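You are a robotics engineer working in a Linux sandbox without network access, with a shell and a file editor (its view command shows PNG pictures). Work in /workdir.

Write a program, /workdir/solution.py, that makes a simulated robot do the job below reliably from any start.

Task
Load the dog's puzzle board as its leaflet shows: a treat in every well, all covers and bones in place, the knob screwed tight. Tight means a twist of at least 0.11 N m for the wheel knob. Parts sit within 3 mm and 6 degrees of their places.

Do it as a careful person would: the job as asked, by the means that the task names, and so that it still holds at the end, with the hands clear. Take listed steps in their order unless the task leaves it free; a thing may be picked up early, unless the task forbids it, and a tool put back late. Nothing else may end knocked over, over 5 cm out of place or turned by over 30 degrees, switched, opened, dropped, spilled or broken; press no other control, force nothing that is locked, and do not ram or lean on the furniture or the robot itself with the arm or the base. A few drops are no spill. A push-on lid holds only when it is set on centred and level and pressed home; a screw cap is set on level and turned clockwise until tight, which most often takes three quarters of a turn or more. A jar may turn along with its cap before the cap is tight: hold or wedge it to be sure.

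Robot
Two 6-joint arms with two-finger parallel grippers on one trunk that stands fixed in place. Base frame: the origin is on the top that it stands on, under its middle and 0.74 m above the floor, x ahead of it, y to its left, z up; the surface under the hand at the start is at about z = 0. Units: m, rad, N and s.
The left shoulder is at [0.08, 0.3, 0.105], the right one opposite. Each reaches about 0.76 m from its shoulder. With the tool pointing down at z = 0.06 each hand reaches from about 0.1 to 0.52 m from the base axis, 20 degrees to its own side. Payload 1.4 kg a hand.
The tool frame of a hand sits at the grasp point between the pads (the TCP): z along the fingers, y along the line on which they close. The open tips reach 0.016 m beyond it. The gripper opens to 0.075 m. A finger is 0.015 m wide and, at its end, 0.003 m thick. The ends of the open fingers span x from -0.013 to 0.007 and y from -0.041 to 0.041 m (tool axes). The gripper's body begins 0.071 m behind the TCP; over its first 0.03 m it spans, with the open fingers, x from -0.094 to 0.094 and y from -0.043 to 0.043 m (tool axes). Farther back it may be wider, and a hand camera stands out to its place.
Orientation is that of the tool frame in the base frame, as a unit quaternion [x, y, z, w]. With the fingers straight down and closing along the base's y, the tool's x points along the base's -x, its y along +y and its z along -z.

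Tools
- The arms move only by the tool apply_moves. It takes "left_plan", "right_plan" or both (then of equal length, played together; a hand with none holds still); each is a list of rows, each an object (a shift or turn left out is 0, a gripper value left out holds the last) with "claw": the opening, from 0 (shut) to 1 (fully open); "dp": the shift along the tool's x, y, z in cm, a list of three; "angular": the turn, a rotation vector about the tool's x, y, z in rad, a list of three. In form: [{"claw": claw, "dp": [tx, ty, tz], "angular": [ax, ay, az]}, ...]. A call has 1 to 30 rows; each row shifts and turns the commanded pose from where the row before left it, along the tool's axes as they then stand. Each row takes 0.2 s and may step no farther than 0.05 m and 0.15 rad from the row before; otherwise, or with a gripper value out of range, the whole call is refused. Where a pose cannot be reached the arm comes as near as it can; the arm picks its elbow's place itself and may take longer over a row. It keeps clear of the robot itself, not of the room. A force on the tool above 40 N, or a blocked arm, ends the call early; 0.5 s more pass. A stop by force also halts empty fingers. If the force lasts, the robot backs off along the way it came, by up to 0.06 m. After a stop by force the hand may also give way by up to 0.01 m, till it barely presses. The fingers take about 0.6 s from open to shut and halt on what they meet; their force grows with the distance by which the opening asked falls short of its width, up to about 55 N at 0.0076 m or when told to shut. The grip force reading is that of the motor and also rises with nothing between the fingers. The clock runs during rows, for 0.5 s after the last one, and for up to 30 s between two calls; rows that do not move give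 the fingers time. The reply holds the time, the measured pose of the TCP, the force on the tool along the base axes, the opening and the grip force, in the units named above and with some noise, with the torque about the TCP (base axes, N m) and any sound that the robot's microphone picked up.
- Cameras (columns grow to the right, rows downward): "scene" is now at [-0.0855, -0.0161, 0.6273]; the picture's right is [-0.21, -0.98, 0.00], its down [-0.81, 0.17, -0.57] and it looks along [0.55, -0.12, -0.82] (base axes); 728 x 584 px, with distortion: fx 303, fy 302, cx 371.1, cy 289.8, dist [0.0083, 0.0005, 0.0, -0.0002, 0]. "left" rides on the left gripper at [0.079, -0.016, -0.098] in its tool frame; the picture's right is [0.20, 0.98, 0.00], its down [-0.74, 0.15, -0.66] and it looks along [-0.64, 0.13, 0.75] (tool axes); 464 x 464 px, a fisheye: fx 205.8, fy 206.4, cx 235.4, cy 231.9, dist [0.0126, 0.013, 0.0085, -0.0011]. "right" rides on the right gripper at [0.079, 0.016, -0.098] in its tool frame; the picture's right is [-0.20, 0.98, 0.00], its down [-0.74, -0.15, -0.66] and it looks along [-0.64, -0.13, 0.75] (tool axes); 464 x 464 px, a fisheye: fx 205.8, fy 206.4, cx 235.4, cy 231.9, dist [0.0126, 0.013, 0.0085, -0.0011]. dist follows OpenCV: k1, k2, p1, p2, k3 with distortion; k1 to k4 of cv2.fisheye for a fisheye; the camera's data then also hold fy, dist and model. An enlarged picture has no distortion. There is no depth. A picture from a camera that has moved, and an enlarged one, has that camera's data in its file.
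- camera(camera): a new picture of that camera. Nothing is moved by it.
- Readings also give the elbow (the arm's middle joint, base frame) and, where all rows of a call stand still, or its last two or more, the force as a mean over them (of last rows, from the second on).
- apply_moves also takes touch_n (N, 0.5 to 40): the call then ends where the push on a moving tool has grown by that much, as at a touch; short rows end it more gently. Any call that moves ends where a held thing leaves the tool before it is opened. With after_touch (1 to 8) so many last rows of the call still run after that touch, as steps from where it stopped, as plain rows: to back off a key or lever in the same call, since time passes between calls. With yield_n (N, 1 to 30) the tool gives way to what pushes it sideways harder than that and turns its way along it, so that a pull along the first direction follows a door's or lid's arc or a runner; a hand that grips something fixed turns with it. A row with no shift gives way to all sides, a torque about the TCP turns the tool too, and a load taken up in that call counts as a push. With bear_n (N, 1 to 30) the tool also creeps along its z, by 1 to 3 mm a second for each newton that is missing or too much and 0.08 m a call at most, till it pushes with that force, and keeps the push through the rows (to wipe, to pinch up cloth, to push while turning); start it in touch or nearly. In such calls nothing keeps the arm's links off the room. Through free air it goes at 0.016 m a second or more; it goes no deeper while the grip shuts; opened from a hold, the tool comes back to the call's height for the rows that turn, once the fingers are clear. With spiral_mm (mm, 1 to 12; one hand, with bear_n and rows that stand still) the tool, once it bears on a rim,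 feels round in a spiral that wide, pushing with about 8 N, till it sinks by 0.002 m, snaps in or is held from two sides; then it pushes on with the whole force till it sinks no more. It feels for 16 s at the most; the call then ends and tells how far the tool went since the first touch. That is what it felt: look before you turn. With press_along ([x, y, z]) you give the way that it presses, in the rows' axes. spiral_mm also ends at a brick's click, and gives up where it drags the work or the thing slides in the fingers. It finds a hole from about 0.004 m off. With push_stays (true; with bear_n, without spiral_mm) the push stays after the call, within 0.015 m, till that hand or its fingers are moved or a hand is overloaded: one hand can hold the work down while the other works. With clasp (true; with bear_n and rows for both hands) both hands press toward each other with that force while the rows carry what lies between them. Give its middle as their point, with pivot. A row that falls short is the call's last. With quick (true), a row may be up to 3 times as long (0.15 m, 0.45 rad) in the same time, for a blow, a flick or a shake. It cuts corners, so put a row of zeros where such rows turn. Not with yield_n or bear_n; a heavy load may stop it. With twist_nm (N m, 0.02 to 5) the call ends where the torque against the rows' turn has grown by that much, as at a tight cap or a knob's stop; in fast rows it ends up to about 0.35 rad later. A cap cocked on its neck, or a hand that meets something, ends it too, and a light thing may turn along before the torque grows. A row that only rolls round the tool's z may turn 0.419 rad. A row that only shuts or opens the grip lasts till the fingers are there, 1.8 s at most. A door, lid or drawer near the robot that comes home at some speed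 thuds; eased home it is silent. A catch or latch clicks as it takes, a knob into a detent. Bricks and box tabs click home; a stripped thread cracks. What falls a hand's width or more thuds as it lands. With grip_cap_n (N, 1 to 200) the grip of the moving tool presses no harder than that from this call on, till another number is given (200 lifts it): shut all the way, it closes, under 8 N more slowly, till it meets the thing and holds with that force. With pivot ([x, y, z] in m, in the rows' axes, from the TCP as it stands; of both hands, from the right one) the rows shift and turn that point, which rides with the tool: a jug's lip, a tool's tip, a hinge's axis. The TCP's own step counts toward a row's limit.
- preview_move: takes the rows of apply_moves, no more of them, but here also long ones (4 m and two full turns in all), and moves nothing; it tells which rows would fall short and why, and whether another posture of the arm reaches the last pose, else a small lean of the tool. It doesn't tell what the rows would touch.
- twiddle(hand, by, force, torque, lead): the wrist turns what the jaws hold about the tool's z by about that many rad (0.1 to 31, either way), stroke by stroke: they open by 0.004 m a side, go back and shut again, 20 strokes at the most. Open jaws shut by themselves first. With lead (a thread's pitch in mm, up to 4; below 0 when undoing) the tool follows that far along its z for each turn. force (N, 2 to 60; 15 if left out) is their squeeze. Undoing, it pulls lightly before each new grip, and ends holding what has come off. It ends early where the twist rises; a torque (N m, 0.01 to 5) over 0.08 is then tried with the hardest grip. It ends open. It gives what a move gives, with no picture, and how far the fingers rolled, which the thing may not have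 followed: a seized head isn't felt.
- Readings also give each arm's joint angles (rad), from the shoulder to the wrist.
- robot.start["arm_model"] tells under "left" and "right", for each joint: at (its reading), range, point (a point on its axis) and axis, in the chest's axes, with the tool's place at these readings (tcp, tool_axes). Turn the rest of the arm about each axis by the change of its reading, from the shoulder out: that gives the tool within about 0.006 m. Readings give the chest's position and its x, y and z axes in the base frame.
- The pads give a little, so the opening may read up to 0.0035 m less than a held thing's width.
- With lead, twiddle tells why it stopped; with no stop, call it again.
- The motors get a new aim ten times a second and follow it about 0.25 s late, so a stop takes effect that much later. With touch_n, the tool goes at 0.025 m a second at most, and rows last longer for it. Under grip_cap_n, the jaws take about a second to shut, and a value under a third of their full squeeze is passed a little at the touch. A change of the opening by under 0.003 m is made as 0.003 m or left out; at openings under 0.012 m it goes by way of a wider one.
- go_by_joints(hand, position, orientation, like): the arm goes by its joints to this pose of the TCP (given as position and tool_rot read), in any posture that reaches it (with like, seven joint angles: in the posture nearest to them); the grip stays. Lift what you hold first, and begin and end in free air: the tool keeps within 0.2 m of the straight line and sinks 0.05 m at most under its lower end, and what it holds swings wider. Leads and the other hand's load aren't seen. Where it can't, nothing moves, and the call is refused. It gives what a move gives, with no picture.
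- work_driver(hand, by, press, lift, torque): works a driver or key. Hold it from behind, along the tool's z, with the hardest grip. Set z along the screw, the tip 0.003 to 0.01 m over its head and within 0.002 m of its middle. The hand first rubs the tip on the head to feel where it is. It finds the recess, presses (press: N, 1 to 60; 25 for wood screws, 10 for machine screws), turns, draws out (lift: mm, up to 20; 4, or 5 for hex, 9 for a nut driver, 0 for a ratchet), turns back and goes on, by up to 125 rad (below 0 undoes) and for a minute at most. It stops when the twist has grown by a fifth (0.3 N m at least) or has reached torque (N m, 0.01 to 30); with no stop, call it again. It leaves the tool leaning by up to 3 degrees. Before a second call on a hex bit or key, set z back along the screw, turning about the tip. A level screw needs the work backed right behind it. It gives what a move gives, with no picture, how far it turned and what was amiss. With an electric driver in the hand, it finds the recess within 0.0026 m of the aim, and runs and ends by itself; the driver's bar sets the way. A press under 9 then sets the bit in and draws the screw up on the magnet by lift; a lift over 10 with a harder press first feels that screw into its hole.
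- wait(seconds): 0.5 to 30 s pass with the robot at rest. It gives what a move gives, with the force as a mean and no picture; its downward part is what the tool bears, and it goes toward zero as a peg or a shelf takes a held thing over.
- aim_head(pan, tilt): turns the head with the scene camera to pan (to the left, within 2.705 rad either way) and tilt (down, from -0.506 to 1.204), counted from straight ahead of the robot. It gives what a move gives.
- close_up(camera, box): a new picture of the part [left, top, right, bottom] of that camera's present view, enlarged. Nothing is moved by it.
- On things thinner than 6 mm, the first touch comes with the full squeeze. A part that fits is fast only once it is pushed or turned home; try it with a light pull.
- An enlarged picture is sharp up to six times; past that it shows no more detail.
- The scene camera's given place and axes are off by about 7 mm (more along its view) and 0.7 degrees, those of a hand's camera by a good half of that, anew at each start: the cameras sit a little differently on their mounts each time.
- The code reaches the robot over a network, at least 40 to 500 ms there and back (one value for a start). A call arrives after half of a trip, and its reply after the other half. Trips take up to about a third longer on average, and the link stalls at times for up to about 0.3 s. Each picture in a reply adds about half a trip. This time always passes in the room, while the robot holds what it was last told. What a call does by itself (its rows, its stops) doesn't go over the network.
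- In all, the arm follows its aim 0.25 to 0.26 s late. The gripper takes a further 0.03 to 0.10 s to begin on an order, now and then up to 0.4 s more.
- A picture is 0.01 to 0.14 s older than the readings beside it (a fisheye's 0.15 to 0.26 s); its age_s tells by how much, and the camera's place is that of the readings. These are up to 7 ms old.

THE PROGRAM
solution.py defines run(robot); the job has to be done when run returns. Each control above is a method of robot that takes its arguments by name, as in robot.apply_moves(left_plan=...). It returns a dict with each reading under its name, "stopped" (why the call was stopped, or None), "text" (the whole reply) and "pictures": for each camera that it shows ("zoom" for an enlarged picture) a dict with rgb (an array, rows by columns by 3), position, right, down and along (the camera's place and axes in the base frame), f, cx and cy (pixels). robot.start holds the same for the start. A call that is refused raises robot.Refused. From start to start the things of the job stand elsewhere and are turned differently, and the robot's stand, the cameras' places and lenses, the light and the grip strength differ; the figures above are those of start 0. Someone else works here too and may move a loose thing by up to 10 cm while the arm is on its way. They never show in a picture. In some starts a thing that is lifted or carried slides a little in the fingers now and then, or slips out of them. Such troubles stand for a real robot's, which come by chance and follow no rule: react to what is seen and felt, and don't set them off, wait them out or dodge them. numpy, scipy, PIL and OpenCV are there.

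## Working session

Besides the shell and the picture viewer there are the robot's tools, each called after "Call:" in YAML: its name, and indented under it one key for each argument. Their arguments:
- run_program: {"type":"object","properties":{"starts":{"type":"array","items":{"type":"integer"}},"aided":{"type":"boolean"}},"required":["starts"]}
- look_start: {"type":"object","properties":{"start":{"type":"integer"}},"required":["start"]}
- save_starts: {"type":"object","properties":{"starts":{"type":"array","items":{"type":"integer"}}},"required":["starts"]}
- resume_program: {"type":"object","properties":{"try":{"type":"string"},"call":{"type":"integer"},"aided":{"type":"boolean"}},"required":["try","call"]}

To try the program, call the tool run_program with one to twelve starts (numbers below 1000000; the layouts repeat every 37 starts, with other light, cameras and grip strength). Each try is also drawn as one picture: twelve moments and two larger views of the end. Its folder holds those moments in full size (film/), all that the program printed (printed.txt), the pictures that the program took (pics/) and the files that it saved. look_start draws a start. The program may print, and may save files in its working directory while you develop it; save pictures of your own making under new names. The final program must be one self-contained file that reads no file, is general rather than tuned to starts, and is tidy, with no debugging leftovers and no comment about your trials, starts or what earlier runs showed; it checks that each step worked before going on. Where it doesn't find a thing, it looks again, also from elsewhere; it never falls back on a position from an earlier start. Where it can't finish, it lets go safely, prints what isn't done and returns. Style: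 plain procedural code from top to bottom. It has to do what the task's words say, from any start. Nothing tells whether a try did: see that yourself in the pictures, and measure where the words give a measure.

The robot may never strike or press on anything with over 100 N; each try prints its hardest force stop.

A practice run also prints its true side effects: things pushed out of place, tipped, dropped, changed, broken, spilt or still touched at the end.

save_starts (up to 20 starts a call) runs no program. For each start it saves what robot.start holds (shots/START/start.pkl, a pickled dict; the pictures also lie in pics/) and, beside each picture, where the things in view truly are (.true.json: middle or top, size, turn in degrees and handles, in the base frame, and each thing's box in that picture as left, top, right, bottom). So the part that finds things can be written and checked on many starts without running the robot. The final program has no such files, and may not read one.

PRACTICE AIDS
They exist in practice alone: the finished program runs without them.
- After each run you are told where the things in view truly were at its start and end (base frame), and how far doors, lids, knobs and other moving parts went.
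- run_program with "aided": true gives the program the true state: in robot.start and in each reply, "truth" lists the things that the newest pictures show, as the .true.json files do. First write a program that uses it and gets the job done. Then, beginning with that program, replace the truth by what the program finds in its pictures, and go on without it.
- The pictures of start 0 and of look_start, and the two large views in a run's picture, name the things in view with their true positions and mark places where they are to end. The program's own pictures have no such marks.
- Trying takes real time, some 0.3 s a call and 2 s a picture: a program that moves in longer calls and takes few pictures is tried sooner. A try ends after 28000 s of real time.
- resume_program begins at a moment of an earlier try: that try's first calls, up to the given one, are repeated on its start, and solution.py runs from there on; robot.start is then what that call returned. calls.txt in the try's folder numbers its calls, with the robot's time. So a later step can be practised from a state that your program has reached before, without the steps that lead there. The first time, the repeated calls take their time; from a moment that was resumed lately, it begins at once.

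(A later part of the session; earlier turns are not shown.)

```bash
cd /workdir && cat src/e_task.py
```

```text
# ---------------------------------------------------------------- planning

TILTS = np.array([0, 8, -8, 16, -16, 23, -23, 29, -29, 35, -35]) * DEG
TURN_STEP = 10 * DEG
TURNS = np.arange(36) * TURN_STEP
LOOK = 45 * MM
FINGER_GAP = 7 * MM
PAD = np.array([-1 * MM, 0, FINGER_END - 4 * MM])


def places():
    """Where the parts go, in the leaflet's order and the board's frame.

    A part is lined up to within play at lift over release, lowered to release, and takes its way to rest."""
    def place(kind, name, xy, z, play, hover=3 * MM, rest=None):
        release = upright(xy, z)
        rest = release if rest is None else rest
        way = list(np.linspace(release, rest, int(np.linalg.norm(rest - release) / (2 * MM)) + 1))
        return dict(kind=kind, name=name, release=release, way=way, rest=rest, lift=hover - z, play=play)

    found = [place('treat', f'treat {k + 1}', well, (0 if k < 3 else -RECESS) - 1 * MM, 1.2 * MM,
                   rest=upright(well, -depth)) for k, (well, depth) in enumerate(WELLS)]
    found.append(place('wheel', 'wheel', POST, 0.0, 0.35 * MM, POST_TOP + 2.5 * MM))
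    found.append(place('knob', 'knob', POST, KNOB_ON, 0.4 * MM, POST_TOP + 2.5 * MM, upright(POST, KNOB_HOME)))
    found += [place('cup', f'cup {k + 1}', seat, -RECESS, 0.35 * MM) for k, seat in enumerate(SEATS)]
    found += [place('slider', f'slider {k + 1}', (x, TRACK_MOUTH), -RECESS, 0.45 * MM, rest=upright((x, TRACK_END), -RECESS))
              for k, x in enumerate(TRACKS)]
    found += [place('bone', f'bone {k + 1}', (x, TRACK_MOUTH), -RECESS, 0.6 * MM) for k, x in enumerate(TRACKS)]
    return found


def grips(kind):
    """The tool's poses in a part's frame with which it may be gripped, by tilt and by turn."""
    table = np.zeros((len(TILTS), len(TURNS), 4, 4))
    for i, tilt in enumerate(TILTS):
        height = PARTS[kind]['tip'] + 4 * MM * np.cos(tilt) + 7 * MM * abs(np.sin(tilt))
        for k, turn in enumerate(TURNS):
            R = rz(turn) @ ry(np.pi - tilt)
            pad = [0, -15 * MM * np.sin(turn) if kind == 'bone' else 0, height]
            table[i, k] = pose(R, pad - R @ PAD)
    return table


GRIPS = {kind: grips(kind) for kind in PARTS}


def grip_width(kind, grip):
    """What the fingers hold; a bone is taken end to end or across the two lobes at one end."""
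    return 39 * MM if kind == 'bone' and abs(grip[0, 1]) > 0.7 else PARTS[kind]['width']


def like_turns(kind):
    """The turns, in steps, that leave a part the same."""
    return np.arange(0, len(TURNS), max(round(PARTS[kind]['period'] / TURN_STEP), 1))


def clearing(kind):
    """How far the fingers rise from their grip on a part until they are clear of it."""
    return PARTS[kind]['height'] - PARTS[kind]['tip'] + 4 * MM


def grip_strain(S, hand, part, T, gap=FINGER_GAP, rise=0.0):
    """The strain of each grip on a part at the pose T, by tilt and by turn."""
    kind = part['kind']
    cost = strain(S, hand, (T @ GRIPS[kind]).reshape(-1, 4, 4), PARTS[kind]['width'] + 2 * gap,
                  max(rise, clearing(kind)), part)
    cost = cost.reshape(len(TILTS), len(TURNS))
    if kind == 'bone':
        cost += np.where(abs(np.sin(2 * TURNS)) > 0.01, np.inf, 1.5 * abs(np.sin(TURNS)))
    return cost


def place_strain(S, hand, part, place):
    """The strain of each grip at a place, with all that has to be done there.

    A slider is best held across its track, where it has little play: that way it can't swing in the fingers."""
    cost = grip_strain(S, hand, part, S['board'] @ place['release'], 3 * MM, place['lift'])
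    if part['kind'] == 'slider':
        cost = np.maximum(cost, grip_strain(S, hand, part, S['board'] @ place['rest'], 3 * MM)) + 2 * np.cos(TURNS) ** 2
    if part['kind'] == 'knob':
        cost = np.max([np.roll(cost, k, 1) for k in range(7)], 0)
    return cost


def best_grip(kind, taking, giving):
    """The least strain of a carry between two poses with these strains, and the grip that has it."""
    total = taking + np.min([np.roll(giving, -k, 1) for k in like_turns(kind)], 0) + (TILTS[:, None] / (14 * DEG)) ** 2
    i, k = np.unravel_index(total.argmin(), total.shape)
    return total[i, k], GRIPS[kind][i, k]


def free_spots(S, part):
    """Level, empty places where a part can be set down for a while, those amid the arms first."""
    shape = PARTS[part['kind']]
    if part['kind'] == 'treat':
        xy = apply(S['board'], box(np.arange(-145, 150, 10), np.arange(-65, 66, 13), [0]) * MM)[:, :2]
        z, room = BOARD_TOP, shape['radius'] + 3 * MM
    else:
        xy = box(np.arange(0.15, 0.5, 0.02), np.arange(-0.44, 0.45, 0.02), [0])[:, :2]
        z, room = 0.0, shape['radius'] + 20 * MM
    around = xy[:, None] + np.vstack([ring(r, count=16) for r in np.linspace(0, room, 4)])[:, :2]
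    free = (abs(skyline(S, around, 0.0, part) - z) < 0.5 * MM).all(1)
    free &= sample(S['clutter'], ((around - [MAP_X[0], MAP_Y[0]]) / MAP_CELL)[..., ::-1]).max(1) < 0
    xy = xy[free]
    spots = []
    for k in np.argsort(distance(xy, (0.2, 0.0))):
        if len(spots) < 12 and all(distance(xy[k], T[:2, 3]) > (0.03 if z else 0.07) for T in spots):
            spots.append(upright(xy[k], z))
    return spots


def plan(S, part, place):
    """The strain, hand and grip of the best way to a place, and the spot of a stop on the way if it needs one."""
    kind = part['kind']
    taking = {hand: grip_strain(S, hand, part, part['pose']) for hand in HANDS}
    giving = {hand: place_strain(S, hand, part, place) for hand in HANDS}
    best = min(((*best_grip(kind, taking[hand], giving[hand]), hand, None) for hand in HANDS), key=lambda way: way[0])
    stop_price = 3.0 + 3.0 * part.get('stops', 0)
    for spot in free_spots(S, part) if best[0] > stop_price else []:
        tables = None
        for k in range(0, round(PARTS[kind]['period'] / TURN_STEP) or 1, 3):
            if tables is None or kind == 'bone':
                there = {hand: grip_strain(S, hand, part, turned(spot, TURNS[k])) for hand in HANDS}
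                tables = there
            else:
                there = {hand: np.roll(tables[hand], -k, 1) for hand in HANDS}
            onward = min(best_grip(kind, there[hand], giving[hand])[0] for hand in HANDS)
            for hand in HANDS:
                cost, grip = best_grip(kind, taking[hand], there[hand])
                if cost + onward + stop_price < best[0]:
                    best = (cost + onward + stop_price, grip, hand, turned(spot, TURNS[k]))
    return best


def choose(S, place):
    """The loose part to take next, with its plan: one that lies on the place first, then one on the board."""
    loose = loose_ones(S, place['kind'])
    if not loose:
        raise Unfinished(f'no loose {place["kind"]} was found')
    on_board = [part for part in loose if part['pose'][2, 3] > TRAY_RIM]
    there = [part for part in loose if near(S, part, place)]
    for group in [there] if there else [on_board, loose[:3], loose]:
        ways = [(*plan(S, part, place), part) for part in group]
        cost, grip, hand, spot, part = min(ways, key=lambda way: way[0], default=[np.inf] * 5)
        if np.isfinite(cost):
            log('  plan', hand, cost, 'tilt', (np.pi - lean_of(grip)) / DEG, 'turn', np.arctan2(-grip[0, 1], grip[1, 1]) / DEG, 'from', part['pose'][:3, 3] / MM, 'via', spot is not None and spot[:3, 3] / MM)  #DBG
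            return part, hand, grip, spot
    raise Unfinished(f'the {place["kind"]} is out of reach')


def best_turn(S, hand, part, poses):
    """Of the turns that leave the held part the same, the one that suits the hand best at these poses; or None."""
    turns = TURNS[like_turns(part['kind'])]
    opening = part['width'] + 6 * MM
    cost = np.max([strain(S, hand, np.array([turned(T, turn) @ part['grip'] for turn in turns]), opening,
                          clearing(part['kind']), part, 0.4)
                   for T in poses], 0)
    cost = cost + 0.02 * np.array([abs(wrap(yaw_of(poses[0]) + turn - yaw_of(part['pose']))) for turn in turns])
    return turns[cost.argmin()] if np.isfinite(cost.min()) else None


# ---------------------------------------------------------------- picking up and setting down

def withdraw(S, hand, rise):
    """Lifts the tool straight up by rise, and on to the height from which it looks."""
    tool = tool_now(S, hand)
    path = [joints_for(S, hand, raised(tool, share * rise)) for share in (0.15, 0.4, 0.7, 1.0)]
    path = list(np.clip(path, JOINT_LOW, JOINT_HIGH))
    follow(S, hand, path + list(np.linspace(path[-1], above(S, hand, tool, LOOK), 3)[1:]))


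def find_again(S, hand, part):
    """Measures a loose part from above. Tells whether it still lies about where it was last seen."""
    kind, expected = part['kind'], part['pose']
    found = loose_parts(S, hand, photograph(S, hand), kind, expected[:2, 3], 1, 0.13)
    if not found:
        forget(S, part)
        return False
    part['pose'] = same_way(kind, found[0], expected)
    if apart(part['pose'], expected) > 15 * MM or abs(wrap(yaw_of(part['pose']) - yaw_of(expected))) > 10 * DEG:
        log('   MOVED', kind, (part['pose'][:3, 3] - expected[:3, 3]) / MM)  #DBG
        survey(S, part)
        return False
    return True


def take_hold(S, hand, part, grip):
    """Measures a part from close by and grips it. Tells whether it is held; if not, the hand has drawn back."""
    kind, seen = part['kind'], part['pose']
    part['width'] = grip_width(kind, grip)
    straight(S, hand, raised(seen @ grip, clearing(kind)), opening=part['width'] + 2 * FINGER_GAP)
    zoom = photograph(S, hand, envelope(kind, seen, 8 * MM))
    spread = np.array([0.01, 0.01, 1 * MM, 0.2 * DEG, 0.2 * DEG, 10 * DEG if PARTS[kind]['period'] else 1e-3])
    T, fit = fit_part(zoom, kind, [seen], spread, slack=5 * MM)
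    log('    near look', fit, (T[:3, 3] - seen[:3, 3]) / MM, versus(S, kind, T)); keep(S, 'near', zoom, kind=kind, T=T, fit=fit)  #DBG
    if fit > GOOD_FIT:
        settle(S, hand, T @ grip, 1 * MM, 3)
        miss = untwist(inv(T @ grip) @ tool_now(S, hand))
        if np.hypot(*miss[:2]) < 3 * MM and abs(miss[2]) < 5 * MM:
            width = jaws(S, hand, 0, PARTS[kind]['force'])
            log('    gripped', width / MM, S['now'][hand + '_gripper_force'])  #DBG
            if abs(width - part['width'] + 1 * MM) < 4.5 * MM:
                centred = inv(tool_now(S, hand)) @ T
                centred[1, 3] = 0
                part['grip'] = inv(centred)
                S['held'] = part
                return holding(S, hand)
            jaws(S, hand, part['width'] + 2 * FINGER_GAP)
    log('   NO GRIP', kind)  #DBG
    withdraw(S, hand, clearing(kind))
    return False


def holding(S, hand):
    """Whether the part is still in the fingers; one that has slipped out is no longer known."""
    part = S['held']
    if part is None:
        return False
    part['pose'] = tool_now(S, hand) @ inv(part['grip'])
    if S['now'][hand + '_grip_width'] > 0.6 * part['width']:
        return True
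    log('   LOST', part['kind'], S['now'][hand + '_grip_width'], part['pose'][:3, 3] / MM)  #DBG
    S['held'] = None
    forget(S, part)
    return False


def measure_held(S, hand, zoom):
    """Finds how the part sits in the fingers. Tells whether it was seen there."""
    part = S['held']
    kind, tool = part['kind'], tool_now(S, hand)
    prior = tool @ inv(part['grip'])
    pivot = part['grip'] @ shift(*PAD)
    spin = 3 * DEG if PARTS[kind]['period'] else 0.01 * DEG
    spread = np.array([1.5 * MM, 1.5 * MM, 0.5 * MM, 0.4 * DEG, 1 * DEG, spin])
    T, fit = fit_part(zoom, kind, [prior], spread, pivot, 3 * MM)
    if fit < CLOSE_FIT:
        for slid in np.array([0, 3, 6, -3]) * MM:
            for swung in np.array([0, 5, -5, 10, -10, 16, -16]) * DEG:
                guess = prior @ pivot @ twist([0, 0, slid, 0, swung, 0]) @ inv(pivot)
                other, other_fit = fit_part(zoom, kind, [guess], spread * [2, 1, 3, 1, 3, 1], pivot, 4 * MM)
                if other_fit > fit + 0.1:
                    T, fit = other, other_fit
            if fit > CLOSE_FIT:
                break
        log('      held search')  #DBG
    log('      held', fit, untwist(inv(prior @ pivot) @ T @ pivot) / np.repeat([MM, DEG], 3)); keep(S, 'held', zoom, kind=kind, T=T, fit=fit, prior=prior)  #DBG
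    if fit > GOOD_FIT:
        part['pose'], part['grip'] = T, inv(T) @ tool
    return fit > GOOD_FIT


def let_go(S, hand, gap=3 * MM):
    """Opens the fingers a little and lifts them clear."""
    part = S['held']
    part['pose'] = tool_now(S, hand) @ inv(part['grip'])
    S['held'] = None
    jaws(S, hand, part['width'] + 2 * gap)
    withdraw(S, hand, clearing(part['kind']))


def set_down(S, hand, spot):
    """Sets the held part down on a free spot."""
    part = S['held']
    turn = best_turn(S, hand, part, [spot])
    if turn is None:
        return False
    spot = turned(spot, turn)
    travel(S, hand, above(S, hand, spot @ part['grip'], 25 * MM))
    if holding(S, hand):
        measure_held(S, hand, photograph(S, hand, envelope(part['kind'], part['pose'], 10 * MM)))
        settle(S, hand, spot @ part['grip'], 2 * MM, 2)
    if holding(S, hand):
        let_go(S, hand, 5 * MM)
        part['pose'] = upright(part['pose'][:2, 3], spot[2, 3], yaw_of(part['pose']))
        part['stops'] = part.get('stops', 0) + 1
    return True


def put_aside(S, hand):
    """Frees the hand by setting what it holds on any free spot or, failing that, on what lies under it."""
    if holding(S, hand):
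        part = S['held']
        if not any(set_down(S, hand, turned(spot, yaw)) for spot in free_spots(S, part) for yaw in TURNS[::9]):
            below = skyline(S, part['pose'][None, :2, 3], PARTS[part['kind']]['radius'], part)[0]
            straight(S, hand, raised(tool_now(S, hand), below - part['pose'][2, 3]))
            let_go(S, hand)
            forget(S, part)


# ---------------------------------------------------------------- fitting a part in

def sight(S, hand, target):
    """Measures board and held part in one view. Gives the board's pose and how the part lies against target in it."""
    part = S['held']
    both = np.vstack([envelope(part['kind'], T, 8 * MM) for T in (part['pose'], S['board'] @ target)])
    pics = [photograph(S, hand), photograph(S, hand, both)]
    board = board_from_hand(S, pics, target)
    if board is None:
        return None, None
    pics[1]['board_pose'] = board
    measure_held(S, hand, pics[1])
    miss = untwist(inv(board @ target) @ part['pose'])
    log('     miss', miss / np.repeat([MM, DEG], 3))  #DBG
    return board, miss


def line_up(S, hand, over, play):
    """Brings the held part to a pose in the board's frame. Gives the board's pose as last seen, or None."""
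    part = S['held']
    board = None
    for look in range(8):
        if not holding(S, hand):
            return None
        board, miss = sight(S, hand, over)
        if board is None:
            return None
        aside = np.hypot(*miss[:2])
        if aside < play * (1 + look / 5) and abs(miss[2]) < 2.5 * MM and np.linalg.norm(miss[3:]) < 1.5 * DEG:
            break
        if aside > 12 * MM:
            travel(S, hand, above(S, hand, board @ over @ part['grip'], 15 * MM))
        elif not settle(S, hand, board @ over @ part['grip'], play):
            return None
    return board


def sink(S, hand, board, target, enough):
    """Pushes the held part lightly down to a pose in the board's frame, nudging and wiggling it off a rim.

    Tells whether it is seen to end upright and less than enough above that pose."""
    part = S['held']
    grip = part['grip']
    nudge = np.zeros(2)
    for push, wiggle in np.array([(6, 0), (8, 1.5), (9, 3), (9, 3)]) * MM:
        deep = raised(board @ target, -push) @ grip
        path = [deep]
        if wiggle:
            aside = shift(*(tool_now(S, hand) - deep)[:2, 3] + nudge, 0) @ deep
            path = [raised(aside, push - 2 * MM), aside] + [shift(*point) @ deep for point in ring(wiggle, count=8)] + path
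        press(S, hand, path)
        if not holding(S, hand):
            return False
        board, miss = sight(S, hand, target)
        if board is None:
            return False
        level = np.linalg.norm(miss[3:]) < 4 * DEG
        if level and miss[2] < 0.6 * min(enough, 4 * MM):
            return True
        nudge = (board @ target)[:2, :2] @ (30 * MM * np.array([miss[4], -miss[3]]) - 2 * miss[:2])
        nudge *= min(1, 7 * MM / np.linalg.norm(nudge))
    return miss[2] < enough and (level or part['kind'] == 'wheel')


def fit_in(S, hand, place):
    """Carries the held part to its place and lowers it in. Tells whether it went in."""
    part = S['held']
    kind = part['kind']
    poses = [place['release']]
    if kind == 'slider':
        poses.append(place['rest'])
    if kind == 'knob':
        poses += [turned(place['release'], -turn) for turn in TURNS[1:7]]
    for _ in range(4):
        turn = best_turn(S, hand, part, [S['board'] @ T for T in poses]) if holding(S, hand) else None
        if turn is None:
            return False
        target = turned(place['release'], turn)
        over = raised(target, place['lift'])
        miss = untwist(inv(S['board'] @ over) @ part['pose'])
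        if np.hypot(*miss[:2]) > 10 * MM or abs(miss[5]) > 5 * DEG:
            travel(S, hand, above(S, hand, S['board'] @ over @ part['grip'], 15 * MM))
        board = line_up(S, hand, over, place['play'])
        if not holding(S, hand):
            return False
        if board is None:
            survey(S)
        elif kind == 'treat':
            settle(S, hand, board @ target @ part['grip'], 1.5 * MM, 3)
            return holding(S, hand)
        elif sink(S, hand, board, target, {'wheel': POST_TOP - 8 * MM, 'knob': 2.6 * MM}.get(kind, 4 * MM)):
            return True
        elif holding(S, hand):
            log('   STUCK', place['name'])  #DBG
            straight(S, hand, raised(tool_now(S, hand), (board @ over - part['pose'])[2, 3] + 5 * MM))
    return False


def caught(S, part, place):
    """Whether a part has gone so far into its place that it has to be taken on and can't be lifted."""
    T = inv(S['board']) @ part['pose']
    x, y, z = (T - place['release'])[:3, 3]
    if part['kind'] == 'slider':
        return abs(x) < 5 * MM and z < 5 * MM and 6 * MM < y < 0.06 or sits('slider', T, place['release'])
    return part['kind'] == 'knob' and np.hypot(x, y) < 5 * MM and z < 3 * MM


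def slide(S, hand, goal):
    """Slides the held slider along its track to y = goal, in steps too short to shove the board.

    Tells whether it got there."""
    start = tool_now(S, hand)
    way = goal - local(S['board'], (start @ inv(S['held']['grip']))[:2, 3])[1]
    along = np.sign(way) * S['board'][:3, 1]
    gone, stalls = 0.0, 0
    while gone < abs(way) - 0.5 * MM and stalls < 2:
        press(S, hand, [shift(*along * min(gone + 11 * MM, abs(way) + 6 * MM)) @ raised(start, -1 * MM)], 4 * MM)
        before, gone = gone, (tool_now(S, hand) - start)[:3, 3] @ along
        stalls = stalls + 1 if gone < before + 1.5 * MM else 0
    log('     slid', gone / MM, 'of', way / MM)  #DBG
    return gone > abs(way) - 3 * MM


def push_home(S, hand):
    """Lets the held slider drop flat and pushes it under the rails; if it jams, it is drawn back."""
    jaws(S, hand, PARTS['slider']['width'] + 4 * MM)
    jaws(S, hand, 0, 8)
    if not slide(S, hand, TRACK_END):
        slide(S, hand, TRACK_MOUTH)


def stroke_yaws(S, hand, yaw):
    """The held knob's yaws in the board's frame, clockwise, on the longest stroke through yaw that the hand can make."""
    part = S['held']
    yaws = yaw - np.arange(-40, 41) * 5 * DEG
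    tools = np.array([S['board'] @ upright(POST, KNOB_HOME, a) @ part['grip'] for a in yaws])
    cost = strain(S, hand, tools, part['width'] + 2 * FINGER_GAP, KNOB_ON - KNOB_HOME, part, 0.8)
    runs = ndimage.label((cost < min(cost[40], 5) + 2.5) | (yaws == yaws[40]))[0]
    return yaws[runs == runs[40]]


def turn_knob(S, hand, tools, limit=None):
    """Turns the knob through a list of tool poses. Gives how many were passed and the twist against the last.

    With a limit it goes step by step and stops where the twist reaches that; else a rise of the twist ends it."""
    path = [joints_for(S, hand, T) for T in tools]
    aim = None
    for steps in [path] if limit is None else [[q] for q in path]:
        ran = follow(S, hand, steps, aim=aim, twist_nm=TIGHT if limit is None else 3 * TIGHT)
        aim = steps[-1] if ran else None
        felt = S['now'][hand + '_moment'][2]
        if limit is not None and (felt >= limit or not ran):
            break
    passed = 1 + int(np.argmin([abs(q - joints_now(S, hand)).max() for q in path]))
    if aim is not None:
        follow(S, hand, [joints_now(S, hand)], aim=aim)
    return passed, felt


def screw_on(S, hand):
    """Turns the knob, held on the post, clockwise stroke by stroke. Tells whether it got tight."""
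    part = S['held']
    start = inv(S['board']) @ part['pose']
    yaw = yaw_of(start)
    yaws = stroke_yaws(S, hand, yaw)
    stroke = yaws[yaws < yaw - DEG]
    turns, idle, limit = 0.0, [0.05], None

    def tool_at(yaw, push=0.0):
        height = max(min(start[2, 3], KNOB_ON) - THREAD_PITCH * turns, KNOB_HOME)
        return S['board'] @ upright(POST, height - push, yaw) @ part['grip']

    for _ in range(70 if len(yaws) > 6 else 0):
        if len(stroke):
            passed, felt = turn_knob(S, hand, [tool_at(a, 2 * MM) for a in stroke], limit)
            turns += passed * 5 / 360
            log('     stroke', passed * 5, 'of', len(stroke) * 5, 'turns', turns, 'felt', felt, limit, S['now'][hand + '_contact_force'], versus(S, 'knob', tool_now(S, hand) @ inv(part['grip'])))  #DBG
            yaw = stroke[passed - 1]
            if limit is not None and felt >= limit:
                return True
            limit = np.median(idle) + TIGHT if passed < len(stroke) - 1 or felt > np.median(idle) + 0.5 * TIGHT else None
            idle.append(np.clip(felt, 0, 0.15))
        if turns > 11:
            break
        jaws(S, hand, part['width'] + 2 * FINGER_GAP)
        follow(S, hand, [joints_for(S, hand, tool_at(a)) for a in yaws[yaws > yaw - DEG][::-1]])
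        board_from_hand(S, [photograph(S, hand)], upright(POST, KNOB_HOME))
        settle(S, hand, tool_at(yaws[0]), 1 * MM, 3)
        if abs(jaws(S, hand, 0, PARTS['knob']['force']) - part['width']) > 4 * MM:
            break
        stroke = yaws[1:] if limit is None else yaws[1:13]
    return False


# ---------------------------------------------------------------- the job

def attempt(S, place):
    """One go at a place: fetches a part or takes up the one that lies there, fits it in and inspects it."""
    kind = place['kind']
    part, hand, grip, spot = choose(S, place)
    expected = part['pose']
    if not travel(S, hand, above(S, hand, expected @ grip, LOOK), FULL_OPENING):
        forget(S, part)
        return
    if near(S, part, place):
        part = inspect(S, hand, place)
        if part is None or part['place']:
            return
        part['pose'] = same_way(kind, part['pose'], expected)
    elif not find_again(S, hand, part):
        return
    begun = caught(S, part, place)
    if not take_hold(S, hand, part, grip):
        return
    if not begun:
        withdraw(S, hand, clearing(kind))
        if spot is not None and holding(S, hand):
            set_down(S, hand, spot)
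        if spot is not None or not fit_in(S, hand, place):
            put_aside(S, hand)
            return
    if kind == 'slider':
        push_home(S, hand)
    if kind == 'knob':
        S['tight'] = screw_on(S, hand)
    let_go(S, hand)
    inspect(S, hand, place)


def load(S, place):
    """Puts a part in its place and makes sure of it, looking and trying again where that goes wrong."""
    kind = place['kind']
    for _ in range(12):
        checkpoint(S, place['name'])  #DBG
        if not all_known(S, kind):
            survey(S)
            inspect(S, 'scene', place)
        if not all_known(S, kind):
            look_at(S, place)
            search(S, kind)
        if not filled(S, place):
            attempt(S, place)
        if filled(S, place):
            return
    raise Unfinished(f'the {place["name"]} would not go in')


def audit(S, stage):
    """Looks over some places once more, from the head and in doubt from nearer, and puts right what can be."""
    checkpoint(S, 'audit')  #DBG
    survey(S)
    for place in stage:
        inspect(S, 'scene', place)
    for place in stage:
        if not filled(S, place):
            look_at(S, place)
        if not filled(S, place) and place['kind'] != 'wheel':
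            load(S, place)


def prepare(S):
    """Clears the head camera's view, finds the things and learns the arms' errors."""
    if RESUME: return  #DBG
    robot = S['robot']
    S['lenses'] = robot.start['pictures']
    S['gains'] = {camera: cast_gains(raw) for camera, raw in S['lenses'].items()}
    for hand in HANDS:
        park(S, hand)
    order(S, 'aim_head', pan=0.0, tilt=1.0)
    S['head'] = given_pose(robot.camera(camera='scene')['pictures']['scene'])
    survey(S)
    calibrate(S)
    survey(S)


def run(robot):
    S = dict(robot=robot, now=robot.start, errors={hand: ERRORS_MEAN.copy() for hand in HANDS}, places=places(),
             board=None, parts=[], held=None, out=None, tight=False, dice=np.random.default_rng(0))
    if RESUME: resumed(S)  #DBG
    trouble = 'not seen to sit right'
    try:
        prepare(S)
        for stage in (S['places'][:len(WELLS)], S['places'][len(WELLS):]):
            if RESUME and stage[0]['kind'] == 'treat' and filled(S, S['places'][7]): continue  #DBG
            for place in stage:
                if RESUME and filled(S, place): continue  #DBG
                load(S, place)
            audit(S, stage)
    except (Unfinished, robot.Refused) as reason:
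        trouble = reason
    if S['out']:
        put_aside(S, S['out'])
        park(S, S['out'])
    undone = [place['name'] for place in S['places'] if not filled(S, place)]
    if undone:
        log('UNFINISHED', undone, trouble)  #DBG
        print(f'Not done: {", ".join(undone)} ({trouble}).')
    log('END', S['now']['time_s'], time.process_time())  #DBG
```

```bash
cd /workdir && cat src/d_look.py; cat dev/exp8.py
```

```text
# ---------------------------------------------------------------- looking

def photograph(S, camera, points=None):
    """A camera's picture or, with points, an enlarged one that just holds them."""
    robot = S['robot']
    eye, fingers = S.get('head'), []
    if camera in HANDS:
        tool = tool_now(S, camera)
        eye = tool @ mount(camera, S['errors'][camera])
        leeway = box((-3, 3), (-3, 3), (-3, 3))[:, None] * MM
        fingers = [apply(tool, (finger(side, S['now'][camera + '_grip_width']) + leeway).reshape(-1, 3)) for side in (-1, 1)]
    if points is None:
        raw = robot.camera(camera=camera)['pictures'][camera]
    else:
        lens = S['lenses'][camera]
        size = np.array(lens['rgb'].shape[1::-1])
        uv = project(lens, apply(inv(eye), points))
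        half = np.clip((np.ptp(uv, axis=0) / size).max(), 0.14, 0.7) * size / 2
        middle = np.clip((uv.max(0) + uv.min(0)) / 2, half, size - half)
        raw = robot.close_up(camera=camera, box=[int(v) for v in (*(middle - half), *(middle + half))])['pictures']['zoom']
    pic = develop(raw, S['gains'][camera], eye, fingers)
    if fingers: pic.update(hand=camera, opening=S['now'][camera + '_grip_width'], tool=tool)  #DBG
    S['pics'] = S.get('pics', 0) + 1; pic['n'] = S['pics']  #DBG
    if S['board'] is not None:
        pic['board_pose'] = S['board']
        pic['uncovered'] = 1 - shadow(pic, [apply(part['pose'], solid) for part in S['parts']
                                            for solid in SOLIDS[part['kind']]])
    return pic


def envelope(kind, T, margin):
    """Points round a part at the pose T."""
    shape = PARTS[kind]
    return apply(T, np.vstack([ring(shape['radius'] + margin, z, count=12) for z in (0, shape['height'])]))


def slab(T, half, low, high):
    return apply(T, box((-half[0], half[0]), (-half[1], half[1]), (low, high)))


def move_board(S, T):
    """Notes where the board now lies, and with it all that is in place on it."""
    S['board'] = upright(T[:2, 3], BOARD_TOP, yaw_of(T))
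    for part in S['parts']:
        if part['place']:
            part['pose'] = S['board'] @ part['place']['rest']


def best_alignment(pic, guesses, spread, reaches):
    """Of some guesses at the board's pose in the camera, the one that fits best once refined, and how well."""
    best = (None, 0.0)
    for guess in guesses:
        T, fitting, wanted = align([pic], board_edges, guess, guess, spread, np.eye(4), reaches)
        if fitting / max(wanted, 150) > best[1]:
            best = (T, fitting / max(wanted, 150))
    return best


def board_from_head(S):
    """The board's pose in the head camera's frame, or None."""
    pic = photograph(S, 'scene')
    spots = [spot_slab(pic, 2 * colour(pic, 'board') - colour(pic, 'wood'), BOARD_HALF, BOARD_TOP)]
    for spot in spots + ([S['board']] if S['board'] is not None else []):
        zoom = photograph(S, 'scene', slab(spot, BOARD_HALF + 0.025, -BOARD_TOP, POST_TOP))
        zoom.pop('uncovered', None)
        guesses = [guess for turn in (0, np.pi) for askew in (-3 * DEG, 0, 3 * DEG) for guess in
                   board_guesses(zoom, inv(zoom['pose']) @ spot @ upright((0, 0), 0, turn + askew), 1.5 * DEG, 0.25 * DEG)[:1]]
        T, fit = best_alignment(zoom, guesses, np.array([0.02, 0.02, 0.015, DEG, DEG, 5 * DEG]), (10, 6, 4, 3, 2, 2))
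        log('  board from head', fit); keep(S, 'headboard', zoom, board=T)  #DBG
        if fit > 0.5:
            return T
    return None


def board_from_hand(S, pics, near):
    """The board's pose as a hand's pictures show it, truest at the pose near in its frame; or None."""
    eye = pics[0]['pose']
    prior = inv(eye) @ S['board']
    spread = np.array([0.01, 0.01, 1.5 * MM, 0.3 * DEG, 0.3 * DEG, 3 * DEG])
    T, fitting, wanted = align(pics[:1], board_edges, prior, prior, spread, near, (7, 4, 2.5, 2))
    if fitting < max(0.55 * wanted, 40):
        log('      board search', fitting, wanted)  #DBG
        T, _ = best_alignment(pics[0], board_guesses(pics[0], prior, 7 * DEG, DEG), 2 * spread, (10, 6, 4, 2.5))
        if T is None:
            return None
    T, fitting, wanted = align(pics, board_edges, T, prior, spread, near, (3, 2, 2))
    log('      board', fitting, wanted, untwist(inv(prior @ near) @ T @ near) / np.repeat([MM, DEG], 3))  #DBG
    keep(S, 'handboard', pics[0], board=T)  #DBG
    if fitting < max(0.55 * wanted, 40):
        return None
    move_board(S, eye @ T)
    return eye @ T


def loose_parts(S, camera, pic, kind, near, count, reach=None):
    """The poses of up to count loose parts of a kind that a picture shows, within reach of the place near."""
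    shape = PARTS[kind]
    xs, ys = (MAP_X, MAP_Y) if reach is None else [(at - reach - shape['radius'], at + reach + shape['radius']) for at in near]
    spots = []
    for level in (0.0, BOARD_TOP):
        for score, xy in spot_parts(pic, kind, level, xs, ys):
            z = ground(S, xy[None], 0.5 * shape['radius'])[0]
            on_board = (abs(local(S['board'], xy)) < BOARD_HALF).all()
            taken = any(part['place'] and part['kind'] == kind and distance(xy, part['pose'][:2, 3]) < 1.3 * shape['radius']
                        for part in S['parts'])
            if on_board == (level > 0) and not taken:
                on_tray = kind == 'treat' and (z > 0 or on_board)
                spots.append((score + 0.5 * on_tray - distance(xy, near) * (0.4 if reach is None else 6), xy, z))
    found = []
    for _, xy, z in sorted(spots, key=lambda spot: -spot[0])[:count + 4]:
        if len(found) < count and all(distance(xy, T[:2, 3]) > shape['radius'] for T in found):
            zoom = photograph(S, camera, envelope(kind, upright(xy, z), 12 * MM))
            T, fit = fit_standing(zoom, kind, xy, z)
            T = upright(T[:2, 3], T[2, 3], yaw_of(T))
            if kind != 'treat' and ground(S, xy[None], shape['radius'])[0] > 0 or z > TRAY_FLOOR:
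                T, fit = fit_askew(zoom, kind, [upright(xy, z, yaw_of(T) + turn) for turn in np.array([0, 20, -20]) * DEG], T, fit)
            log('    spot', kind, camera, xy / MM, z / MM, 'fit', fit, versus(S, kind, T)); keep(S, 'spot', zoom, kind=kind, T=T, fit=fit)  #DBG
            if fit > GOOD_FIT:
                found.append(T)
    return found


def new_part(kind, T):
    return dict(kind=kind, pose=T, place=None, grip=None)


def forget(S, part):
    """Strikes a part that isn't where it was from the list."""
    S['parts'] = [other for other in S['parts'] if other is not part]


def loose_ones(S, kind):
    return [part for part in S['parts'] if part['kind'] == kind and not part['place']]


def all_known(S, kind):
    return sum(part['kind'] == kind for part in S['parts']) >= PARTS[kind]['count']


def map_clutter(S, pic):
    """Maps how deep each spot of the table lies inside anything that is no thing of the job."""
    known = [slab(S['board'], BOARD_HALF + 5 * MM, -BOARD_TOP, 0), slab(S['tray'], TRAY_HALF + 10 * MM, 0, TRAY_RIM)]
    known += [envelope(part['kind'], part['pose'], 5 * MM) for part in S['parts']]
    bare, places = from_above(pic, np.maximum(colour(pic, 'table'), shadow(pic, known)), 0.0, MAP_CELL)
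    strange = cv2.morphologyEx(np.uint8(bare < 0.5), cv2.MORPH_CLOSE, np.ones((3, 3)))
    strange = cv2.morphologyEx(strange, cv2.MORPH_OPEN, np.ones((3, 3))) > 0
    sideways = places[0, :, 1]
    open_top = sideways[(~strange)[(places[:, 0, 0] > 0.2) & (places[:, 0, 0] < 0.55)].mean(0) > 0.25]
    S['walls'] = (min(open_top.min(), -0.385), max(open_top.max(), 0.385))
    regions = ndimage.label(~strange)[0]
    strange |= np.bincount(regions.ravel())[regions] * MAP_CELL ** 2 < 0.03
    strange &= (places[..., 0] > 0.17) | (abs(places[..., 1]) > 0.38)
    S['clutter'] = (ndimage.distance_transform_edt(strange) - ndimage.distance_transform_edt(~strange)) * MAP_CELL
    log('  walls', S['walls']); keep(S, 'map', pic, clutter=S['clutter'], known=known)  #DBG


def survey(S, trusted=None):
    """Looks over the table with the head camera; the part trusted has just been seen from nearer."""
    if S['out']:
        park(S, S['out'])
    T = board_from_head(S)
    if T is None and S['board'] is None:
        raise Unfinished('the board was not found')
    if T is not None:
        move_board(S, S['head'] @ T)
    pic = photograph(S, 'scene')
    S['tray'] = raised(spot_slab(pic, colour(pic, 'bone'), TRAY_HALF, TRAY_RIM), -TRAY_RIM)
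    log('  survey board', versus(S, 'board', S['board']), 'tray', S['tray'][:2, 3] / MM, yaw_of(S['tray']) / DEG)  #DBG
    S['parts'] = [part for part in S['parts'] if part['place'] or part is S['held'] or part is trusted]
    for kind, shape in PARTS.items():
        kept = [part for part in S['parts'] if part['kind'] == kind]
        again = trusted is not None and trusted['kind'] == kind
        if len(kept) < shape['count']:
            found = loose_parts(S, 'scene', pic, kind, S['board'][:2, 3], shape['count'] - len(kept) + again)
            found = [T for T in found if not again or apart(T, trusted['pose']) > 1.5 * shape['radius']]
            S['parts'] += [new_part(kind, T) for T in found[:shape['count'] - len(kept)]]
    map_clutter(S, pic)
    log('  survey found', {kind: sum(p['kind'] == kind for p in S['parts']) for kind in PARTS})  #DBG


def search(S, kind):
    """Looks for the missing parts of a kind with each hand, all over its reach."""
    for hand in HANDS:
        for swing in np.array([0, -35, -70, 35, 70]) * DEG * SIDE[hand]:
            for radius in (0.22, 0.42):
                T = pose(rz(swing) @ ry(np.pi - 10 * DEG), FOOT[hand] + rz(swing) @ [radius, 0, 0.09])
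                if not all_known(S, kind) and strain(S, hand, T[None], FULL_OPENING, 0)[0] < 3:
                    travel(S, hand, joints_for(S, hand, T), FULL_OPENING)
                    known = loose_ones(S, kind)
                    for seen in loose_parts(S, hand, photograph(S, hand), kind, T[:2, 3], len(known) + 1, 0.2):
                        if all(apart(seen, part['pose']) > 1.5 * PARTS[kind]['radius'] for part in known):
                            S['parts'].append(new_part(kind, seen))


# ---------------------------------------------------------------- looking at a place

def same_way(kind, T, like):
    """The pose T of a part, turned by whole periods so as to lie nearest to the pose like."""
    return turned(T, wrap(yaw_of(T) - yaw_of(like), PARTS[kind]['period']) + yaw_of(like) - yaw_of(T))


def near(S, part, place):
    """Whether a part lies on a place of its kind, or on the way into it."""
    return (part['kind'] == place['kind'] and part['pose'][2, 3] > TRAY_RIM
            and min(apart(part['pose'], S['board'] @ T) for T in place['way']) < PARTS[part['kind']]['radius'])


def filled(S, place):
    return any(part['place'] is place for part in S['parts'])


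def sits(kind, T, rest):
    """Whether a part at the pose T lies as it does at the pose rest."""
    off = untwist(inv(rest) @ same_way(kind, T, rest))
    if kind == 'treat':
        return np.hypot(*off[:2]) < WELL_RADIUS - PARTS[kind]['radius'] + 1.5 * MM and off[2] < 4 * MM
    return np.hypot(*off[:2]) < 2.2 * MM and abs(off[2]) < 2.2 * MM and np.linalg.norm(off[3:]) < 4 * DEG


def lying(S, camera, place):
    """The pose, in the board's frame, of the part that a camera sees on a place or on the way into it; or None."""
    kind, rest = place['kind'], place['rest']
    zoom = photograph(S, camera, np.vstack([envelope(kind, S['board'] @ T, 10 * MM) for T in place['way']]))
    board = S['board'] if camera == 'scene' else board_from_hand(S, [photograph(S, camera), zoom], rest)
    if board is None:
        return None
    zoom['board_pose'] = board
    spread = np.array([5 * MM, 5 * MM, 0.5 * MM, 0.7 * DEG, 0.7 * DEG, 10 * DEG if PARTS[kind]['period'] else 0.01 * DEG])
    T, fit = fit_part(zoom, kind, [board @ rest], spread, slack=4 * MM)
    short_of = place['way'][::4] + [raised(place['release'], h) for h in np.linspace(0, place['lift'], 4)]
    T, fit = fit_askew(zoom, kind, [board @ guess for guess in short_of], T, fit)
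    log('     check', camera, place['name'], fit, untwist(inv(board @ rest) @ T) / np.repeat([MM, DEG], 3), versus(S, kind, T)); keep(S, 'check', zoom, kind=kind, T=T, fit=fit, prior=board @ rest)  #DBG
    return inv(board) @ T if fit > GOOD_FIT else None


def inspect(S, camera, place):
    """Looks at a place and lists the part that lies there, as in place if it sits right. Gives that part, or None."""
    kind = place['kind']
    T = lying(S, camera, place)
    S['parts'] = [part for part in S['parts'] if not near(S, part, place)]
    if T is None:
        return None
    part = new_part(kind, S['board'] @ T)
    S['parts'].append(part)
    if sits(kind, T, place['rest']) and (kind != 'knob' or S['tight']):
        part['place'] = place
    if not part['place']: log('   NOT SEATED', place['name'])  #DBG
    return part


def look_at(S, place):
    """Takes either hand over a place, turned a new way each time, and inspects it from there."""
    tools = (S['board'] @ raised(place['rest'], LOOK + RECESS) @ GRIPS[place['kind']]).reshape(-1, 4, 4)
    costs = np.array([strain(S, hand, tools, FULL_OPENING, 0) for hand in HANDS])
    costs += np.pi - np.arccos(tools[:, 2, 2]) + S['dice'].uniform(0, 0.5, costs.shape)
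    side, k = np.unravel_index(costs.argmin(), costs.shape)
    if np.isfinite(costs[side, k]) and travel(S, HANDS[side], above(S, HANDS[side], tools[k], 0), FULL_OPENING):
        inspect(S, HANDS[side], place)


# ---------------------------------------------------------------- learning the arms' errors

def viewpoints(S, hand, count):
    """Safe and widely different postures in which the hand's camera has a good view of the board."""
    dice = S['dice']
    tools = np.array([pose(rz(yaw) @ ry(np.pi - 25 * DEG * tilt) @ rx(15 * DEG * side),
                           [*(S['board'][:2, 3] + 0.3 * np.array([x, y])), 0.145 + 0.02 * z])
                      for yaw, (x, y, z, tilt, side) in zip(dice.uniform(-np.pi, np.pi, 4000), dice.uniform(-1, 1, (4000, 5)))])
    tools = tools[joint_room(backward(hand, tools)) > 0.12]
    tools = tools[strain(S, hand, raised(tools, -0.04), FULL_OPENING, 0.04) < 1.2]
    seen = spread_out(np.linalg.inv(tools @ mount(hand, ERRORS_MEAN)), apply(S['board'], BOARD_POINTS[::5]))
    away = np.linalg.norm(seen, axis=2)
    clear = (seen[..., 2] > 0.6 * away) & (seen[..., 1] < 0.1 * away)
    view = (clear * ramp(away, 0.45, 0.25)).mean(1)
    postures = backward(hand, tools[np.argsort(-view)[:max(len(view) // 3, count)]])
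    chosen = list(postures[:1])
    while 0 < len(chosen) < min(count, len(postures)):
        gaps = np.linalg.norm((postures[:, None] - np.array(chosen)) * [1.5, 1, 1, 1.5, 3, 0.7], axis=2).min(1)
        chosen.append(postures[gaps.argmax()])
    log('  viewpoints', hand, len(view), np.sort(view)[[-1, -max(len(view) // 3, 1)]])  #DBG
    return chosen


def fit_errors(S, hands, views):
    """Finds the errors of these arms, and the board's place, that best explain the views."""
    board = S['board']
    size = len(ERRORS_MEAN)

    def unpack(x):
        errors = {hand: ERRORS_MEAN + ERRORS_SPREAD * x[3 + k * size:3 + (k + 1) * size] for k, hand in enumerate(hands)}
        return errors, board @ upright(0.01 * x[:2], 0, DEG * x[2])

    def misfits(x):
        errors, placed = unpack(x)
        gaps = np.array([untwist(inv(placed @ eye) @ true_tool(hand, errors[hand], q, load) @ mount(hand, errors[hand]))
                         for hand, q, load, eye in views]) / np.repeat([0.5 * MM, 0.12 * DEG], 3)
        return gaps / (1 + (gaps ** 2).mean(1, keepdims=True) / 9) ** 0.25

    start = np.concatenate([np.zeros(3)] + [(S['errors'][hand] - ERRORS_MEAN) / ERRORS_SPREAD for hand in hands])
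    x = least_squares(lambda x: np.r_[x, misfits(x).ravel()], start, method='lm', ftol=1e-3).x
    errors, placed = unpack(x)
    S['errors'].update(errors)
    move_board(S, placed)
    return np.sqrt((misfits(x) ** 2).mean(1))


def board_views(S, hand):
    """Looks at the board from many postures, learning on the way. Stops early if it is missed twice running."""
    views, missed = [], 0
    for posture in viewpoints(S, hand, 14):
        travel(S, hand, np.clip(posture - S['errors'][hand][:6], JOINT_LOW, JOINT_HIGH), FULL_OPENING)
        pic = photograph(S, hand)
        guesses = board_guesses(pic, inv(pic['pose']) @ S['board'], (10 if len(views) < 3 else 5) * DEG, DEG)
        T, fit = best_alignment(pic, guesses, np.repeat([0.03, 5 * DEG], 3), (14, 10, 7, 5, 3, 2, 2))
        log('   view', hand, posture, 'fit', fit, T is not None and untwist(inv(S['board'] @ inv(T)) @ pic['pose']) / np.repeat([MM, DEG], 3)); keep(S, 'calib', pic, board=T)  #DBG
        missed = 0 if fit > 0.6 else missed + 1
        if not missed:
            q = joints_now(S, hand)
            views.append((hand, q, loads(hand, q), inv(T)))
            fit_errors(S, [hand], views)
        if len(views) == 10 or missed == 2:
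            break
    park(S, hand)
    return views


def calibrate(S):
    """Learns each arm's errors from views of the board, and the head camera's from the board's place."""
    views = {}
    seen = board_from_head(S)
    for _ in range(7):
        hand = next(hand for hand in HANDS if hand not in views)
        S['errors'][hand] = ERRORS_MEAN.copy()
        views[hand] = board_views(S, hand)
        before, seen = seen, board_from_head(S)
        corners = [slab(T, BOARD_HALF, 0, 0)[:, :2] for T in (before, seen) if T is not None]
        if len(corners) < 2 or abs(corners[0] - corners[1]).max() > 3 * MM:
            views = {}
            survey(S)
        elif len(views[hand]) < 6:
            del views[hand]
            move_board(S, S['head'] @ seen)
        elif len(views) == len(HANDS):
            misfit = fit_errors(S, HANDS, views['left'] + views['right'])
            log('  calibrated', misfit, versus(S, 'board', S['board'])); [log('   ', h, S['errors'][h][:6] / DEG, S['errors'][h][17:20] / MM) for h in HANDS]  #DBG
            S['head'] = S['board'] @ inv(seen)
            return
    raise Unfinished('the hand cameras could not measure the board')




def run(robot):
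    import re
    S = dict(robot=robot, now=robot.start, errors={hand: ERRORS_MEAN.copy() for hand in HANDS}, places=places(),
             board=None, parts=[], held=None, out=None, tight=False, dice=np.random.default_rng(0))
    for hand in HANDS:
        park(S, hand)
    order(S, 'aim_head', pan=0.0, tilt=1.0)
    dice = np.random.default_rng(int(abs(robot.start['left_position'][0]) * 1e4)); out = []
    for hand in HANDS:
        s = SIDE[hand]
        def tool(v): return pose(rz(v[3]) @ ry(np.pi - v[4]) @ rx(v[5]), v[:3])
        for n in range(260):
            while True:
                if n % 2: r, a = dice.uniform(0.08, 0.26), dice.uniform(-2, 1.7) * s; xy = FOOT[hand][:2] + r * np.array([np.cos(a), np.sin(a)])
                else: xy = [dice.uniform(0.04, 0.24), dice.uniform(-0.3, 0.15) * s]
                v = np.r_[xy, dice.uniform(0.015, 0.13), dice.uniform(-np.pi, np.pi), dice.uniform(-35, 35) * DEG, 0]
                q = backward(hand, tool(v))
                if joint_room(q) > 0.08: break
            q0 = joints_now(S, hand)
            path = list(np.linspace(q0, np.r_[q[0], RAISED[1:4], q[4:]], 4)[1:]) + list(np.linspace(np.r_[q[0], RAISED[1:4], q[4:]], q, 5)[1:])
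            while len(path) < 26:
                w = v + dice.normal(0, 1, 6) * [0.015, 0.015, 0.015, 0.2, 0.1, 0]
                q = backward(hand, tool(w))
                if joint_room(q) > 0.08 and 0.012 < w[2] < 0.14 and abs(w[4]) < 37 * DEG and abs(q - path[-1]).max() < 0.5: v = w; path.append(q)
            Ts = [forward(hand, q) for q in path]; rows = []
            for A, B in zip([reading(S, hand)] + Ts, Ts):
                st = untwist(inv(A) @ B); rows.append({'dp': (100 * st[:3]).tolist(), 'angular': st[3:].tolist()})
            try: r = robot.preview_move(**{hand + '_plan': rows})
            except robot.Refused as e: out.append((hand, path, 'refused ' + str(e))); continue
            out.append((hand, path, r.get(hand + ' hand would fall short')))
    pickle.dump(out, open('previews.pkl', 'wb'))
```

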